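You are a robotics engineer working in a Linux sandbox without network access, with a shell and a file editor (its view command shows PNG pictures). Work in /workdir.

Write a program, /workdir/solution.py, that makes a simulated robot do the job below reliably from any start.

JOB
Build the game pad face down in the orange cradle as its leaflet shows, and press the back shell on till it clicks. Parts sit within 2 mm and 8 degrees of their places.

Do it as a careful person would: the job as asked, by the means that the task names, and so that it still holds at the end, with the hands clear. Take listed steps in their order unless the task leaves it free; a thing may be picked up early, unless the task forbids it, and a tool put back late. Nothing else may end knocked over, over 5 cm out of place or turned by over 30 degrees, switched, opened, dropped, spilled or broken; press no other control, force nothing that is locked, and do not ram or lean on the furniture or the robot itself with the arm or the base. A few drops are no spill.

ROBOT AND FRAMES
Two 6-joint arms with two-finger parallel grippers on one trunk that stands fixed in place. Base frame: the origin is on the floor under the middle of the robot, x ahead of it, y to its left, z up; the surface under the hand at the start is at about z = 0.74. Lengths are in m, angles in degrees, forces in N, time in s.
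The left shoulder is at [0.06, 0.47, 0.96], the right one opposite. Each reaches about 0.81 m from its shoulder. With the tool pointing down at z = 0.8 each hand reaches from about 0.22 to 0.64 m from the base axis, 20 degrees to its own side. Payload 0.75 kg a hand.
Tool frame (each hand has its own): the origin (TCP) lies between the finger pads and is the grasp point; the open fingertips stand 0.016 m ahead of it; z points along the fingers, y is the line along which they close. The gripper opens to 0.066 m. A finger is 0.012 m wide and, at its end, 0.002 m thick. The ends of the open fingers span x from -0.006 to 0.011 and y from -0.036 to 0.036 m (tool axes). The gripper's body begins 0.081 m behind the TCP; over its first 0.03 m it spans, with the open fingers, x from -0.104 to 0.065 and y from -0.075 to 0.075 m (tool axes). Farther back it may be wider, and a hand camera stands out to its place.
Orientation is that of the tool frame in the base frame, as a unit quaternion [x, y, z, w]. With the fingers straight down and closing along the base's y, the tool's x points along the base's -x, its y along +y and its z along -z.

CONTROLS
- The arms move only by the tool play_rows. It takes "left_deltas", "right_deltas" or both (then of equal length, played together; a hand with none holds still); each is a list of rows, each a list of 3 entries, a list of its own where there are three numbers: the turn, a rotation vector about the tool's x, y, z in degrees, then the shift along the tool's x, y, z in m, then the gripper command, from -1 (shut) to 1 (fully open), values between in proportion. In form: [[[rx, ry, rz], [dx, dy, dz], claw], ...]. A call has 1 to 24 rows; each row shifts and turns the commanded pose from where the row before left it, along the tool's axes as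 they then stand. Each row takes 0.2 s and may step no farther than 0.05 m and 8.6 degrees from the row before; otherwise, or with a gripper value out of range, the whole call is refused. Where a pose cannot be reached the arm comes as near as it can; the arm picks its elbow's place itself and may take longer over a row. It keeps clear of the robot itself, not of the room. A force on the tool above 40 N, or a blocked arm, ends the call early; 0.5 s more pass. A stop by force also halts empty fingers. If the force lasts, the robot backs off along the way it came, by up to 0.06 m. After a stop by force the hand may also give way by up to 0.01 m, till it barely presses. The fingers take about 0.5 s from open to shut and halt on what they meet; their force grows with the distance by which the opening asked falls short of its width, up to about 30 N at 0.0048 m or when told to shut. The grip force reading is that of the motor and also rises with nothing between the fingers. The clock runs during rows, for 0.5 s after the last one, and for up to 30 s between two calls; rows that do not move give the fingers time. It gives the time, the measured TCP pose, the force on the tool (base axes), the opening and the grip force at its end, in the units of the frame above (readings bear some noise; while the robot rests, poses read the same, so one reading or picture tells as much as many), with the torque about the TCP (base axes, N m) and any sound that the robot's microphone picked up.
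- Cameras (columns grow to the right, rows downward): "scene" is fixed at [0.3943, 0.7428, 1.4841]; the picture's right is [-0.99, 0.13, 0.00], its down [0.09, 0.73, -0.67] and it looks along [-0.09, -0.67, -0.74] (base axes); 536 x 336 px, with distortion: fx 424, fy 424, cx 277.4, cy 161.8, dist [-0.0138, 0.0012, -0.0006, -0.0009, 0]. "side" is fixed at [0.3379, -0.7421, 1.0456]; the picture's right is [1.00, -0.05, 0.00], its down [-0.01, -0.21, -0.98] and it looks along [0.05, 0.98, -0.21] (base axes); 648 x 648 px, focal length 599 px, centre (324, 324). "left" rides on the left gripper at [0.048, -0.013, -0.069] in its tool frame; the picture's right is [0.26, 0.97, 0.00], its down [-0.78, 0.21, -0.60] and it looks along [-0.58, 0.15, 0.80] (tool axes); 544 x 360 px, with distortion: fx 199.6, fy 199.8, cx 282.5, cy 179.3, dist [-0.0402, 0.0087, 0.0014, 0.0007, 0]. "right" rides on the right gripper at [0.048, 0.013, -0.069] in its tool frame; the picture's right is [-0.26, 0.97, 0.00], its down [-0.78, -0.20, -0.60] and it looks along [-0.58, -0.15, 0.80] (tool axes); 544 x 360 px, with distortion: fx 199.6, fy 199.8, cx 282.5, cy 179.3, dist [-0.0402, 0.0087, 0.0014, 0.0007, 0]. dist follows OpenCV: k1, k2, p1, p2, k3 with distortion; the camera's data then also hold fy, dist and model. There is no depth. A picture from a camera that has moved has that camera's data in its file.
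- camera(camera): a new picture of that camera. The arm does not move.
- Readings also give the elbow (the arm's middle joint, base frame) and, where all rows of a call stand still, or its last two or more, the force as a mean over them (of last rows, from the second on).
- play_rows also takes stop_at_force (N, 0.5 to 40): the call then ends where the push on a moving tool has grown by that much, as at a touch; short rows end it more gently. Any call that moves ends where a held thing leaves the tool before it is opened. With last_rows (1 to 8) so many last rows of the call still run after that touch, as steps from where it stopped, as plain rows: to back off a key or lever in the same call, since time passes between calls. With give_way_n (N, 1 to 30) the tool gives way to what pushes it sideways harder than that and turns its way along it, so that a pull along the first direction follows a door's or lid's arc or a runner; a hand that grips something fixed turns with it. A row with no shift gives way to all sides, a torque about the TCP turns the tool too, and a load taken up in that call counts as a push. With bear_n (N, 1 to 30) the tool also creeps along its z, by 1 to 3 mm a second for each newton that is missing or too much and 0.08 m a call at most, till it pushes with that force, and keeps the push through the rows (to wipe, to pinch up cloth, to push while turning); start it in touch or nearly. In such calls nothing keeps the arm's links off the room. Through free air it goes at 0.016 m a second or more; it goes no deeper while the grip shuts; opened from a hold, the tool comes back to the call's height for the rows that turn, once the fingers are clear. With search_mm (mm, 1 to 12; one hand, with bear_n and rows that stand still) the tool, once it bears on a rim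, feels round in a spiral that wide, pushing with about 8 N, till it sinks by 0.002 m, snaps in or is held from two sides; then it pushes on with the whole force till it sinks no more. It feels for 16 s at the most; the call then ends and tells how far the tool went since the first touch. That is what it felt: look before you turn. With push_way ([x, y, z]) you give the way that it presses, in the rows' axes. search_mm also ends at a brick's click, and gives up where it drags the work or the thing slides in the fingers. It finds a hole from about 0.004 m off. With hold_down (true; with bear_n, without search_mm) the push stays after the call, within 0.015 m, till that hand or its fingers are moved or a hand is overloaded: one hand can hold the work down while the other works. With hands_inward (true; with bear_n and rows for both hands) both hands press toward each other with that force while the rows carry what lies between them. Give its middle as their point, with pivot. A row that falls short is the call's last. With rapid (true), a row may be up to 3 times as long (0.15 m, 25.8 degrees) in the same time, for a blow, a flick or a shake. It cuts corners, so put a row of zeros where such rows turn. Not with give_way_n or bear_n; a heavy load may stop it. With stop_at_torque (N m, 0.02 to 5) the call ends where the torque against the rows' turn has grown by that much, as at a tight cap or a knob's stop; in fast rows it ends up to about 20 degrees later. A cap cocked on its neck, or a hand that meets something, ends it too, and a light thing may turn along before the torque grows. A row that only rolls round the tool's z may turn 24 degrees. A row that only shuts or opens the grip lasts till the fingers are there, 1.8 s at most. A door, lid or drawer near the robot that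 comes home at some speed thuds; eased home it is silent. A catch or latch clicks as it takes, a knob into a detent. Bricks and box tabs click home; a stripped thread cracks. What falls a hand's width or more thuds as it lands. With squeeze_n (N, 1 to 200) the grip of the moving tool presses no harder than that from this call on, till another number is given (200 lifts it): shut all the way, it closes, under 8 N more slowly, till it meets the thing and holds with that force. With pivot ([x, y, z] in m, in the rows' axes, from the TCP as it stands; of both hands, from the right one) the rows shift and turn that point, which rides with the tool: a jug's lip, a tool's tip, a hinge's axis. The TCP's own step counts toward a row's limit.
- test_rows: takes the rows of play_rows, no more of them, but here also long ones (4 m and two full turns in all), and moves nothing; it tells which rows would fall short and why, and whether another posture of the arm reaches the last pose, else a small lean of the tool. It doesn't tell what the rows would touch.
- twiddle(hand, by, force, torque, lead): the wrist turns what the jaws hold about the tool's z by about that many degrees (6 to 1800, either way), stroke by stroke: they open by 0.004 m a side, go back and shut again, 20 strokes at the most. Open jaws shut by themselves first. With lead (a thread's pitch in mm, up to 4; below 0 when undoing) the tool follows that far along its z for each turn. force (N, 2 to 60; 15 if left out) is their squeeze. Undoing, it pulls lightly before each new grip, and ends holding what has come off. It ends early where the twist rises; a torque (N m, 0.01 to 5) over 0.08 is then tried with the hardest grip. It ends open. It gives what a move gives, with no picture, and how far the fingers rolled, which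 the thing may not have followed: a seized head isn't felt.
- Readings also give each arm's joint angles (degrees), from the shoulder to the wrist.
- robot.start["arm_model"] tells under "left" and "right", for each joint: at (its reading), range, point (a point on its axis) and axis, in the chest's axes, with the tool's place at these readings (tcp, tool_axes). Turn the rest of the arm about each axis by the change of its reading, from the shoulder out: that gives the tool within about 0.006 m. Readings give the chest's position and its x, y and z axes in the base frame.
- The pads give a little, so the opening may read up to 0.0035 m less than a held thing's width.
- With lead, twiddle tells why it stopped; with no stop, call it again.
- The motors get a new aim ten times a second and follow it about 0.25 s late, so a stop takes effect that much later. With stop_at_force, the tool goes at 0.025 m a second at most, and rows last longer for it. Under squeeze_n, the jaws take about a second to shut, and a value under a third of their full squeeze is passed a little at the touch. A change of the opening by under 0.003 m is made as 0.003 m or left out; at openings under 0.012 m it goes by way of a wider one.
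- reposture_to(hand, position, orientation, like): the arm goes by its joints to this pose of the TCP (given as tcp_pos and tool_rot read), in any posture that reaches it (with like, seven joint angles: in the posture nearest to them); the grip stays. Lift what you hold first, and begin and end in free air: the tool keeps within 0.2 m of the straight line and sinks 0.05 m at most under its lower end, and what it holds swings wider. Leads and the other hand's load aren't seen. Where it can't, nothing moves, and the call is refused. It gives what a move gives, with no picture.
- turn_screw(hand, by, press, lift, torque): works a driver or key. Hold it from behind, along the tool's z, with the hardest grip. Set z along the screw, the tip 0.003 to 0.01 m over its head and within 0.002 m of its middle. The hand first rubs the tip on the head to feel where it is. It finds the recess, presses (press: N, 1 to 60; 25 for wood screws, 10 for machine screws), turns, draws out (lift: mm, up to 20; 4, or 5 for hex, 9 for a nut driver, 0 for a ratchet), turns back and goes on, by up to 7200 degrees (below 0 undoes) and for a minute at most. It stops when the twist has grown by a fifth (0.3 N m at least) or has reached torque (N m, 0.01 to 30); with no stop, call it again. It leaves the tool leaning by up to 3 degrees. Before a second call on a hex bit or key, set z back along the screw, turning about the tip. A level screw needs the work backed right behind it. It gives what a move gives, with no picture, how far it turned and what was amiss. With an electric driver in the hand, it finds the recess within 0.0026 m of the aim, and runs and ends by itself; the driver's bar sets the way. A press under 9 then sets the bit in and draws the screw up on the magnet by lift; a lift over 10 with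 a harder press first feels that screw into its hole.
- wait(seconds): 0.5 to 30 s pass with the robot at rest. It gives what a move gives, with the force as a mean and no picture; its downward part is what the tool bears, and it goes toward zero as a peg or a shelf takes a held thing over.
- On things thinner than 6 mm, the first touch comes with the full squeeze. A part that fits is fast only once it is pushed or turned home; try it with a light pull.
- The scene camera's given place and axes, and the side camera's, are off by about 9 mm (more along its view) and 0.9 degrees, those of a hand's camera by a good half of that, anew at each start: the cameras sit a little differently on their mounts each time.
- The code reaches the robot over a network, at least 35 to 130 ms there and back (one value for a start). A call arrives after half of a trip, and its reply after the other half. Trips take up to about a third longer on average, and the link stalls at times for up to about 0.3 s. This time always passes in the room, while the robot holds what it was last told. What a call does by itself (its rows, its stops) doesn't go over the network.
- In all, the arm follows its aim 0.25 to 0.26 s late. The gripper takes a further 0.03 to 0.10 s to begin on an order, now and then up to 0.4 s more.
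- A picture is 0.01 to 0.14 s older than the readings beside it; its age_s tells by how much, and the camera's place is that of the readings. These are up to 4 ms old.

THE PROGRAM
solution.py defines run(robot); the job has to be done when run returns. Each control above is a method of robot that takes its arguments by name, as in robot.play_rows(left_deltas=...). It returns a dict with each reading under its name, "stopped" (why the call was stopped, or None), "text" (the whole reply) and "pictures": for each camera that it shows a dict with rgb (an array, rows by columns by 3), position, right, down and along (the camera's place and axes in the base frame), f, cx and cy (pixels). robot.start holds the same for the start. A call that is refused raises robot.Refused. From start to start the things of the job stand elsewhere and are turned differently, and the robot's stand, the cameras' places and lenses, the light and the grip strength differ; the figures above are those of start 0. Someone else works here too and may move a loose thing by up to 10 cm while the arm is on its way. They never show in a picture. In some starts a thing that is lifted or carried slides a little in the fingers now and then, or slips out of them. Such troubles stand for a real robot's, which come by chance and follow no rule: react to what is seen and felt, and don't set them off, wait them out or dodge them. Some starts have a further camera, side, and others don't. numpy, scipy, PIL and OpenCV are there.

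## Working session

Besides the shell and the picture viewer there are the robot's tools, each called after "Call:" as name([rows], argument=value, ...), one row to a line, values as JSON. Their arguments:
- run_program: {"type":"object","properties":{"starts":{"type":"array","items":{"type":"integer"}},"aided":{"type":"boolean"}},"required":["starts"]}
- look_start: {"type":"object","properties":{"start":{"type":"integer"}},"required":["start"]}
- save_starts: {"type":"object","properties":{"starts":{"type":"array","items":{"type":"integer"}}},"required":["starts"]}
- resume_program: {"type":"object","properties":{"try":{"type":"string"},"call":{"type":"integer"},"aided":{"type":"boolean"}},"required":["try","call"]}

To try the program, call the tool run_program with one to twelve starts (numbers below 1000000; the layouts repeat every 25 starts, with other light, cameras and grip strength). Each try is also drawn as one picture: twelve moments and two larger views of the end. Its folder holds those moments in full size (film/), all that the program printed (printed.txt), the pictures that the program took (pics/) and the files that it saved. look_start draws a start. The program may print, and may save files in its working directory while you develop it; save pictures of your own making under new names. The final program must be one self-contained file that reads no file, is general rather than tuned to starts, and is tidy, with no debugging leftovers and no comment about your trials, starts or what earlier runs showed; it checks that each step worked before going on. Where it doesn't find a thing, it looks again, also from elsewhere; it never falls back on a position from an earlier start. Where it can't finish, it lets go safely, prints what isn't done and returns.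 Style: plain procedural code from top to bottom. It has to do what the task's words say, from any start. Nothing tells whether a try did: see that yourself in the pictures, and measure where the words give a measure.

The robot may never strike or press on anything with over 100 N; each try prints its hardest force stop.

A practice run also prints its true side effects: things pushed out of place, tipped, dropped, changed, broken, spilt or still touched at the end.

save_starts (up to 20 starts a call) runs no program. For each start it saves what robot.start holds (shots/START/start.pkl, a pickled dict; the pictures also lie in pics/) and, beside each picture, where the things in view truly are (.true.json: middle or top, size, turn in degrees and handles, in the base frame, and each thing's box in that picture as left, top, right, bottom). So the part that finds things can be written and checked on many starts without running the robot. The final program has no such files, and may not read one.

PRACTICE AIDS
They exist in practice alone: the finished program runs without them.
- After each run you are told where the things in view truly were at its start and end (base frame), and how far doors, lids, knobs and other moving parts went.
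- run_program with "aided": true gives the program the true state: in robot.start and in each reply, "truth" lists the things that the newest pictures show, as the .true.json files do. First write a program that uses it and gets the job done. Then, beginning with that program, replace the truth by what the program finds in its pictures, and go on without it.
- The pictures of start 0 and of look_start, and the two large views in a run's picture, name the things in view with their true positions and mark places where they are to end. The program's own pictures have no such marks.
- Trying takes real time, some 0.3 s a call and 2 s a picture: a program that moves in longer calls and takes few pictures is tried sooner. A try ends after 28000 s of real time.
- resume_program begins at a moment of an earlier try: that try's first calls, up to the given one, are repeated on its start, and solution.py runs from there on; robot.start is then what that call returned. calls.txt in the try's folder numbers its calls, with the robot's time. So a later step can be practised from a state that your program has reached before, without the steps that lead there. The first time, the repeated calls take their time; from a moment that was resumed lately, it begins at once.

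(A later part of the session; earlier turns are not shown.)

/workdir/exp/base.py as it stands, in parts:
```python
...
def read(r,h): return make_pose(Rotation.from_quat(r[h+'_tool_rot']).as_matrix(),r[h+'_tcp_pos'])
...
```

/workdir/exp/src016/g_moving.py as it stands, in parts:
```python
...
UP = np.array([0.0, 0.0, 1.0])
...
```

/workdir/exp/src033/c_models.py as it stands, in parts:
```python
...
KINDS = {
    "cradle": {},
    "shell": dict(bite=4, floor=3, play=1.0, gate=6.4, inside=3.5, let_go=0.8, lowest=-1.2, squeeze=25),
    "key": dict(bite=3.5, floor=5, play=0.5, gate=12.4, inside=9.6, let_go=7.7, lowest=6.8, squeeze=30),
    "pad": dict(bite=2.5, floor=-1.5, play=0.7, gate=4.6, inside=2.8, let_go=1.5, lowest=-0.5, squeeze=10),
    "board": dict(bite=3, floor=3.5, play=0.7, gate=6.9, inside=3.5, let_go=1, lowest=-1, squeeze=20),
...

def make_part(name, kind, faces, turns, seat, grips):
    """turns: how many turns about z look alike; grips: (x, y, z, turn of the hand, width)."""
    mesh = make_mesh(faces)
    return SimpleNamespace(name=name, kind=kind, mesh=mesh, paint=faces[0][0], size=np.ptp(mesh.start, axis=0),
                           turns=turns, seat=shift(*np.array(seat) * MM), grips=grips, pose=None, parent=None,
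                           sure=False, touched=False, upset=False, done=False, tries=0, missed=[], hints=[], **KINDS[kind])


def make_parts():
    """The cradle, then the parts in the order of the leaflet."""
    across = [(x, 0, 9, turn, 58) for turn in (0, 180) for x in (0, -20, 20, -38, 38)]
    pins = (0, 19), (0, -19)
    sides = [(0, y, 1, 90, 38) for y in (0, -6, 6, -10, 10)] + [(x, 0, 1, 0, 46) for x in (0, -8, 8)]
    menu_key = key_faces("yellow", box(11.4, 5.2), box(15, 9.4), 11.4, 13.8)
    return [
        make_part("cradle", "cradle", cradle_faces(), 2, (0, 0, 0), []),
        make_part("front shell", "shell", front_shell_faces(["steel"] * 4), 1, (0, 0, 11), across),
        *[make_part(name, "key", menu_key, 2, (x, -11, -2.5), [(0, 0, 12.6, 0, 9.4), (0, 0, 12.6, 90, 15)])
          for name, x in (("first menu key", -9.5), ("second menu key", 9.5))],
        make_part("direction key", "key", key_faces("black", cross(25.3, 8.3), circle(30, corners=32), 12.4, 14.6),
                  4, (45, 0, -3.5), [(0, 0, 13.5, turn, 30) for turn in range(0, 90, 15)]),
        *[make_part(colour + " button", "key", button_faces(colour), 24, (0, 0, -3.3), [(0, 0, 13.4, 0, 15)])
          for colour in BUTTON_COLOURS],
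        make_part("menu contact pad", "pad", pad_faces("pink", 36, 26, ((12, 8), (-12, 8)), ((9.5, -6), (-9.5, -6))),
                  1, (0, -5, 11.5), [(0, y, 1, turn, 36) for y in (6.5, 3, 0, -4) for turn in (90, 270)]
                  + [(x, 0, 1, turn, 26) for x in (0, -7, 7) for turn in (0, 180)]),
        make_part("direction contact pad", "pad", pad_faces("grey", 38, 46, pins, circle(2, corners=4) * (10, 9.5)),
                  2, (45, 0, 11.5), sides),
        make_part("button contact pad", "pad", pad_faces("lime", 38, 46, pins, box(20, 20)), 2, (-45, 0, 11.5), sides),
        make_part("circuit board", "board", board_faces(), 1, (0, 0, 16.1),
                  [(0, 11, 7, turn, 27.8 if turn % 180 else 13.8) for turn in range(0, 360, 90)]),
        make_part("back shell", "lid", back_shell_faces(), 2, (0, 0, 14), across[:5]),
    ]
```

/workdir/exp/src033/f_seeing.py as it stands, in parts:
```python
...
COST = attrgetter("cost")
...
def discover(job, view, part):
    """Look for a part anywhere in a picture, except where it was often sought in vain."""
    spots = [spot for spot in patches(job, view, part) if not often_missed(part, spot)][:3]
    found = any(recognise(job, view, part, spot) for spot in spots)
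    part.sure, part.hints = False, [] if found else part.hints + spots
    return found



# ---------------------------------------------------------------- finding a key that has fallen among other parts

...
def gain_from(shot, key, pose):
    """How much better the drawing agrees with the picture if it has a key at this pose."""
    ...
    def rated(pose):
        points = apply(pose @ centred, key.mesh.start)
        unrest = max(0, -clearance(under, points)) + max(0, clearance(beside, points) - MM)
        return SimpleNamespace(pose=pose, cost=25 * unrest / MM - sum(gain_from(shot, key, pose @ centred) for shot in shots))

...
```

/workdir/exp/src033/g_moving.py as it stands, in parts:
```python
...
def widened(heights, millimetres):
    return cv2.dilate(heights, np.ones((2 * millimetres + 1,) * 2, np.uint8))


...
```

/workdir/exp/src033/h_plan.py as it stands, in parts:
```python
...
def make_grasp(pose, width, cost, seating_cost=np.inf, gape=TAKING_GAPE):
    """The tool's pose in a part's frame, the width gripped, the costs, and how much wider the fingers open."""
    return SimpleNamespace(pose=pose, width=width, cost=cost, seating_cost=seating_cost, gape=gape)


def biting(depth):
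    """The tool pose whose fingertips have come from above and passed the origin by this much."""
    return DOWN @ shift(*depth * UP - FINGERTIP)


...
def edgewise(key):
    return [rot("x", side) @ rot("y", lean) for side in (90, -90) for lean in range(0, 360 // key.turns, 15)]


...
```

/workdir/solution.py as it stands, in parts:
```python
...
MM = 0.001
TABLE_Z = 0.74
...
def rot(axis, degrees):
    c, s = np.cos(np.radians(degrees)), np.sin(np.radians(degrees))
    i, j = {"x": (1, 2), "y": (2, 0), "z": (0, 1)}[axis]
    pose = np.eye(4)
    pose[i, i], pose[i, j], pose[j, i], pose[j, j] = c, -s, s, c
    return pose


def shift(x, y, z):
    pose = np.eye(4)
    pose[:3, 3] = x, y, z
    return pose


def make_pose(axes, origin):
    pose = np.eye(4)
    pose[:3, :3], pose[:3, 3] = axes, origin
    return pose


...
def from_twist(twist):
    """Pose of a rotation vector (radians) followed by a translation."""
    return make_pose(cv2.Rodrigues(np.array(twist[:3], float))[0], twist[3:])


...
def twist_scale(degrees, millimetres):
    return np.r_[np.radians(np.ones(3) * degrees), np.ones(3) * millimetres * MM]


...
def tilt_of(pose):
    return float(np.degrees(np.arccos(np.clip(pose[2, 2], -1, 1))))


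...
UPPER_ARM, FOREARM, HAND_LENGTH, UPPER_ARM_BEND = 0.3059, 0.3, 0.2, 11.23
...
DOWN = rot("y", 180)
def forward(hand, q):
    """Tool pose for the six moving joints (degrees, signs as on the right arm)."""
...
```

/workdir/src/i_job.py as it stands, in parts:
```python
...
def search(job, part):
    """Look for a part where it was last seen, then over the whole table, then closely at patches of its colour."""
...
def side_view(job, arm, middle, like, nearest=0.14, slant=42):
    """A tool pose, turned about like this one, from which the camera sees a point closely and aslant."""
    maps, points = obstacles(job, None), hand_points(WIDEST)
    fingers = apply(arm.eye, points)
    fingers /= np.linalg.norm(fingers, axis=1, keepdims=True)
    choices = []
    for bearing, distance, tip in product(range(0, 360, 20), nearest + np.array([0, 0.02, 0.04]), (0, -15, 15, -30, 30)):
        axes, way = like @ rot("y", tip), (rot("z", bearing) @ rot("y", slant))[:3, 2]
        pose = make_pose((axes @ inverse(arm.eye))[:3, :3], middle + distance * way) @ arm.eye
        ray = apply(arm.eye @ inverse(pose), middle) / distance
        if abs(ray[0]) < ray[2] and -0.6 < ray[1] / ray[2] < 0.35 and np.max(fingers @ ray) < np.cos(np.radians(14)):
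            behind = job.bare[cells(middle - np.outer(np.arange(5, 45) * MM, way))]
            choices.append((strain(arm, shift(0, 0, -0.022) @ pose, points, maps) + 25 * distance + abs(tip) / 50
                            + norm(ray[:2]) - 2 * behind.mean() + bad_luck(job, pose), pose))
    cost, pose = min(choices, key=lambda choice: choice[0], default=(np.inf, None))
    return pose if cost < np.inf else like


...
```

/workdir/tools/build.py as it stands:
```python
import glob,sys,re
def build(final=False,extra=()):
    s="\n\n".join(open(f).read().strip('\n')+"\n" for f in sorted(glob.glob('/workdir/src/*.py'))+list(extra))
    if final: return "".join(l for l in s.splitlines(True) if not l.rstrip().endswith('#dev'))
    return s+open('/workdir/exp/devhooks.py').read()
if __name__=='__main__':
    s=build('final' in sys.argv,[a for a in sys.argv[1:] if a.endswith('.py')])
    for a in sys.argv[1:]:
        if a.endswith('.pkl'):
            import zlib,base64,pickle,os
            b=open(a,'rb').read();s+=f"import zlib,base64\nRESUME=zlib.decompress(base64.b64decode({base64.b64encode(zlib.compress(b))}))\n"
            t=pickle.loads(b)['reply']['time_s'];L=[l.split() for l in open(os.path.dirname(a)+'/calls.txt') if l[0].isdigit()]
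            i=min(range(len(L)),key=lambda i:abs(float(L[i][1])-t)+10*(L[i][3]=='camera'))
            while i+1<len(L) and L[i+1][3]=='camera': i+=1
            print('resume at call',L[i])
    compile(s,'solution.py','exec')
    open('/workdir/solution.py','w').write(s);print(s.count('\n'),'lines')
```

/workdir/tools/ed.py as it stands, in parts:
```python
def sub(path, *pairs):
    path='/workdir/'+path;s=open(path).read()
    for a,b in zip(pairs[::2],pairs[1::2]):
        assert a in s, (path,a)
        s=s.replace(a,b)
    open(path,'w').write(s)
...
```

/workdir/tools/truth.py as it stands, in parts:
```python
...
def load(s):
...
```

```bash
cd /workdir && cat > tools/keyh.py <<'E'
import sys,glob,re,numpy as np
rows=[]
for run in sys.argv[1:]:
  for d in sorted(glob.glob(f'/workdir/runs/{run}_*')):
    try: L=open(d+'/notes.txt').read().split('\n')
    except: continue
    name=None;err=None;low=[]
    for l in L:
        m=re.match(r'\[(\d+)\] plan (.*?) (left|right)',l)
        if m: name=m[2]
        if name is None or not(name.endswith('key') or name.endswith('button')): continue
        m=re.search(r'at gate \[(.*?)\] TRUE \[\d+, -?\d+, (\d+)\]',l)
        if m: err=float(m[1].split()[5])-(int(m[2])-755);low=[];rub=0
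        m=re.search(r'lower \[(.*?)\] (.*)',l)
        if m: low.append(float(m[1].split()[5]))
        m=re.search(r'^\[(\d+)\] RESULT (.*?) (True|False|unseen).*TRUE \[.*, (\d+)\] y.* t(\d+)',l)
        if m and low and m[2]==name:
            rows.append((d[-12:],m[1],name,err,low[-3:],m[3],int(m[4]),int(m[5])));low=[]
for kind in ('menu','direction','button'):
    R=[r for r in rows if kind in r[2]]
    e=np.array([r[3] for r in R]);h=np.array([r[4][-1] for r in R])
    print(kind,len(R),'err',e.mean().round(2),e.std().round(2),np.percentile(e,[0,2,10,90,98,100]).round(1),'stalled',(h>8.2).sum())
for r in rows:
    if r[4][-1]>8.2 or r[6]!=755 or abs(r[3])>2: print(r[:3],round(r[3],1),*r[4:])
E
python tools/keyh.py 024 025 027 028 029 030 034 | cut -c1-200 | head -70
```

```text
menu 138 err -0.68 0.9 [-3.2 -2.7 -1.7  0.4  1.1  1.9] stalled 23
direction 60 err 0.36 0.64 [-1.6 -1.2 -0.4  1.1  1.4  1.6] stalled 7
button 238 err 0.12 1.54 [-3.7 -1.6 -0.8  1.   1.8 15.6] stalled 24
('024_start206', '84', 'first menu key') -2.4 [10.35, 8.71, 8.85] True 755 0
('024_start210', '258', 'purple button') 0.9 [12.93, 9.29, 9.2] True 755 0
('024_start211', '176', 'orange button') -2.7 [11.48, 11.26, 9.14] True 755 0
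('024_start213', '90', 'second menu key') -0.7 [10.3, 9.38] True 755 0
('024_start214', '161', 'direction key') 0.1 [10.7, 9.09, 8.58] True 755 0
('024_start215', '242', 'white button') -1.6 [12.12, 9.31] True 755 0
('024_start215', '272', 'purple button') -0.8 [13.02, 10.17, 9.35] True 755 0
('024_start219', '74', 'first menu key') -1.0 [9.36, 8.36, 8.25] True 755 0
('024_start219', '240', 'white button') -0.4 [11.07, 8.58, 8.58] True 755 0
('027_start300', '138', 'orange button') -0.1 [11.12, 8.31, 8.78] True 755 0
('027_start302', '66', 'first menu key') -1.1 [9.99, 9.58] True 755 0
('027_start303', '84', 'first menu key') -1.3 [12.9, 8.98] True 755 0
('027_start303', '123', 'second menu key') -0.4 [10.62, 9.85, 8.21] True 755 0
('027_start303', '218', 'teal button') 15.6 [8.01] True 755 0
('027_start303', '263', 'white button') -0.2 [8.61, 8.73] True 755 0
('027_start308', '264', 'purple button') 1.1 [8.59, 8.29] True 755 0
('027_start316', '115', 'second menu key') -0.3 [10.85, 8.53, 8.34] True 755 0
('027_start318', '208', 'white button') -0.3 [14.24, 9.05, 9.18] True 755 0
('027_start320', '249', 'white button') 1.0 [10.87, 9.48, 9.48] True 755 0
('027_start323', '129', 'second menu key') -2.0 [10.85, 9.67, 7.75] False 755 0
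('027_start323', '275', 'white button') 0.2 [10.7, 8.3, 8.31] True 755 0
('028_start305', '80', 'first menu key') 0.2 [10.81, 11.27, 9.42] True 755 0
('028_start305', '212', 'teal button') -0.3 [12.11, 11.51, 9.19] True 755 0
('028_start306', '129', 'second menu key') -2.6 [8.65, 7.26] True 755 0
('028_start307', '166', 'orange button') -0.9 [10.69, 9.69, 9.48] True 755 0
('028_start309', '120', 'second menu key') -0.7 [12.2, 10.92, 8.39] True 755 0
('028_start310', '188', 'teal button') -0.3 [10.74, 8.37, 8.53] True 755 0
('028_start312', '124', 'direction key') 0.0 [10.39, 8.46, 8.37] True 755 0
('028_start312', '247', 'purple button') 0.4 [10.31, 8.9, 9.03] True 755 0
('028_start314', '112', 'second menu key') -1.7 [9.51, 9.01] True 755 0
('028_start314', '219', 'teal button') -3.7 [11.75, 9.07, 6.88] True 755 0
('028_start315', '196', 'orange button') -2.0 [10.49, 9.76, 7.9] True 755 0
('028_start324', '143', 'second menu key') -0.0 [10.54, 8.91, 8.44] True 755 0
('029_start400', '241', 'white button') -0.4 [11.23, 10.58, 8.31] True 755 0
('029_start402', '71', 'first menu key') -2.8 [9.36, 9.36] unseen 762 43
('029_start402', '108', 'first menu key') 0.2 [13.16, 9.9, 8.48] True 755 0
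('029_start402', '222', 'orange button') 0.2 [11.28, 9.78, 8.99] True 755 0
('029_start403', '234', 'teal button') 13.3 [10.04, 8.46, 8.35] True 755 0
('029_start406', '92', 'second menu key') -2.1 [10.53, 8.05] True 755 0
('029_start407', '111', 'second menu key') -0.2 [11.08, 8.76, 8.66] True 755 0
('029_start407', '139', 'direction key') 0.7 [10.86, 9.18, 8.97] True 755 0
('029_start408', '137', 'first menu key') -0.3 [11.86, 11.39] unseen 763 90
('029_start410', '100', 'second menu key') -0.3 [10.92, 8.22, 8.21] True 755 0
('030_start402', '67', 'first menu key') -2.2 [7.39] True 755 0
('030_start404', '194', 'second menu key') 0.2 [11.05, 9.59, 9.38] True 755 0
('034_start423', '137', 'second menu key') -1.6 [10.27, 9.35] True 755 0
('034_start424', '187', 'direction key') 0.0 [9.81, 8.43, 8.36] True 755 0
('034_start425', '71', 'first menu key') -1.9 [10.42, 9.01, 8.8] True 755 0
('034_start425', '173', 'orange button') 2.5 [12.98, 8.63, 5.02] True 755 0
('034_start426', '256', 'white button') 0.1 [11.32, 9.73, 9.25] True 755 0
('034_start427', '67', 'first menu key') -2.1 [9.8, 9.75, 7.76] True 755 0
('034_start427', '182', 'orange button') -0.2 [11.47, 9.77, 9.37] True 755 0
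('034_start428', '84', 'first menu key') -2.9 [9.45, 8.96] True 755 0
('034_start428', '112', 'second menu key') -0.7 [10.37, 10.29, 9.43] True 755 0
('034_start428', '155', 'direction key') 0.5 [13.16, 11.97, 9.01] True 755 0
('034_start428', '183', 'orange button') -0.2 [10.78, 10.0, 8.55] True 755 0
('034_start430', '80', 'first menu key') -0.1 [10.68, 8.33, 8.52] True 755 0
('034_start430', '148', 'direction key') -0.8 [10.52, 9.52] True 755 0
('034_start431', '96', 'second menu key') -3.2 [8.89, 8.81] unseen 763 54
('034_start431', '361', 'direction key') 0.2 [10.48, 9.11, 8.72] True 755 0
('034_start431', '468', 'purple button') -0.8 [10.42, 9.11, 8.27] True 755 0
('034_start432', '210', 'white button') -0.2 [10.04, 9.22] True 755 0
('034_start434', '212', 'teal button') -0.4 [9.31, 9.36] True 755 0
```

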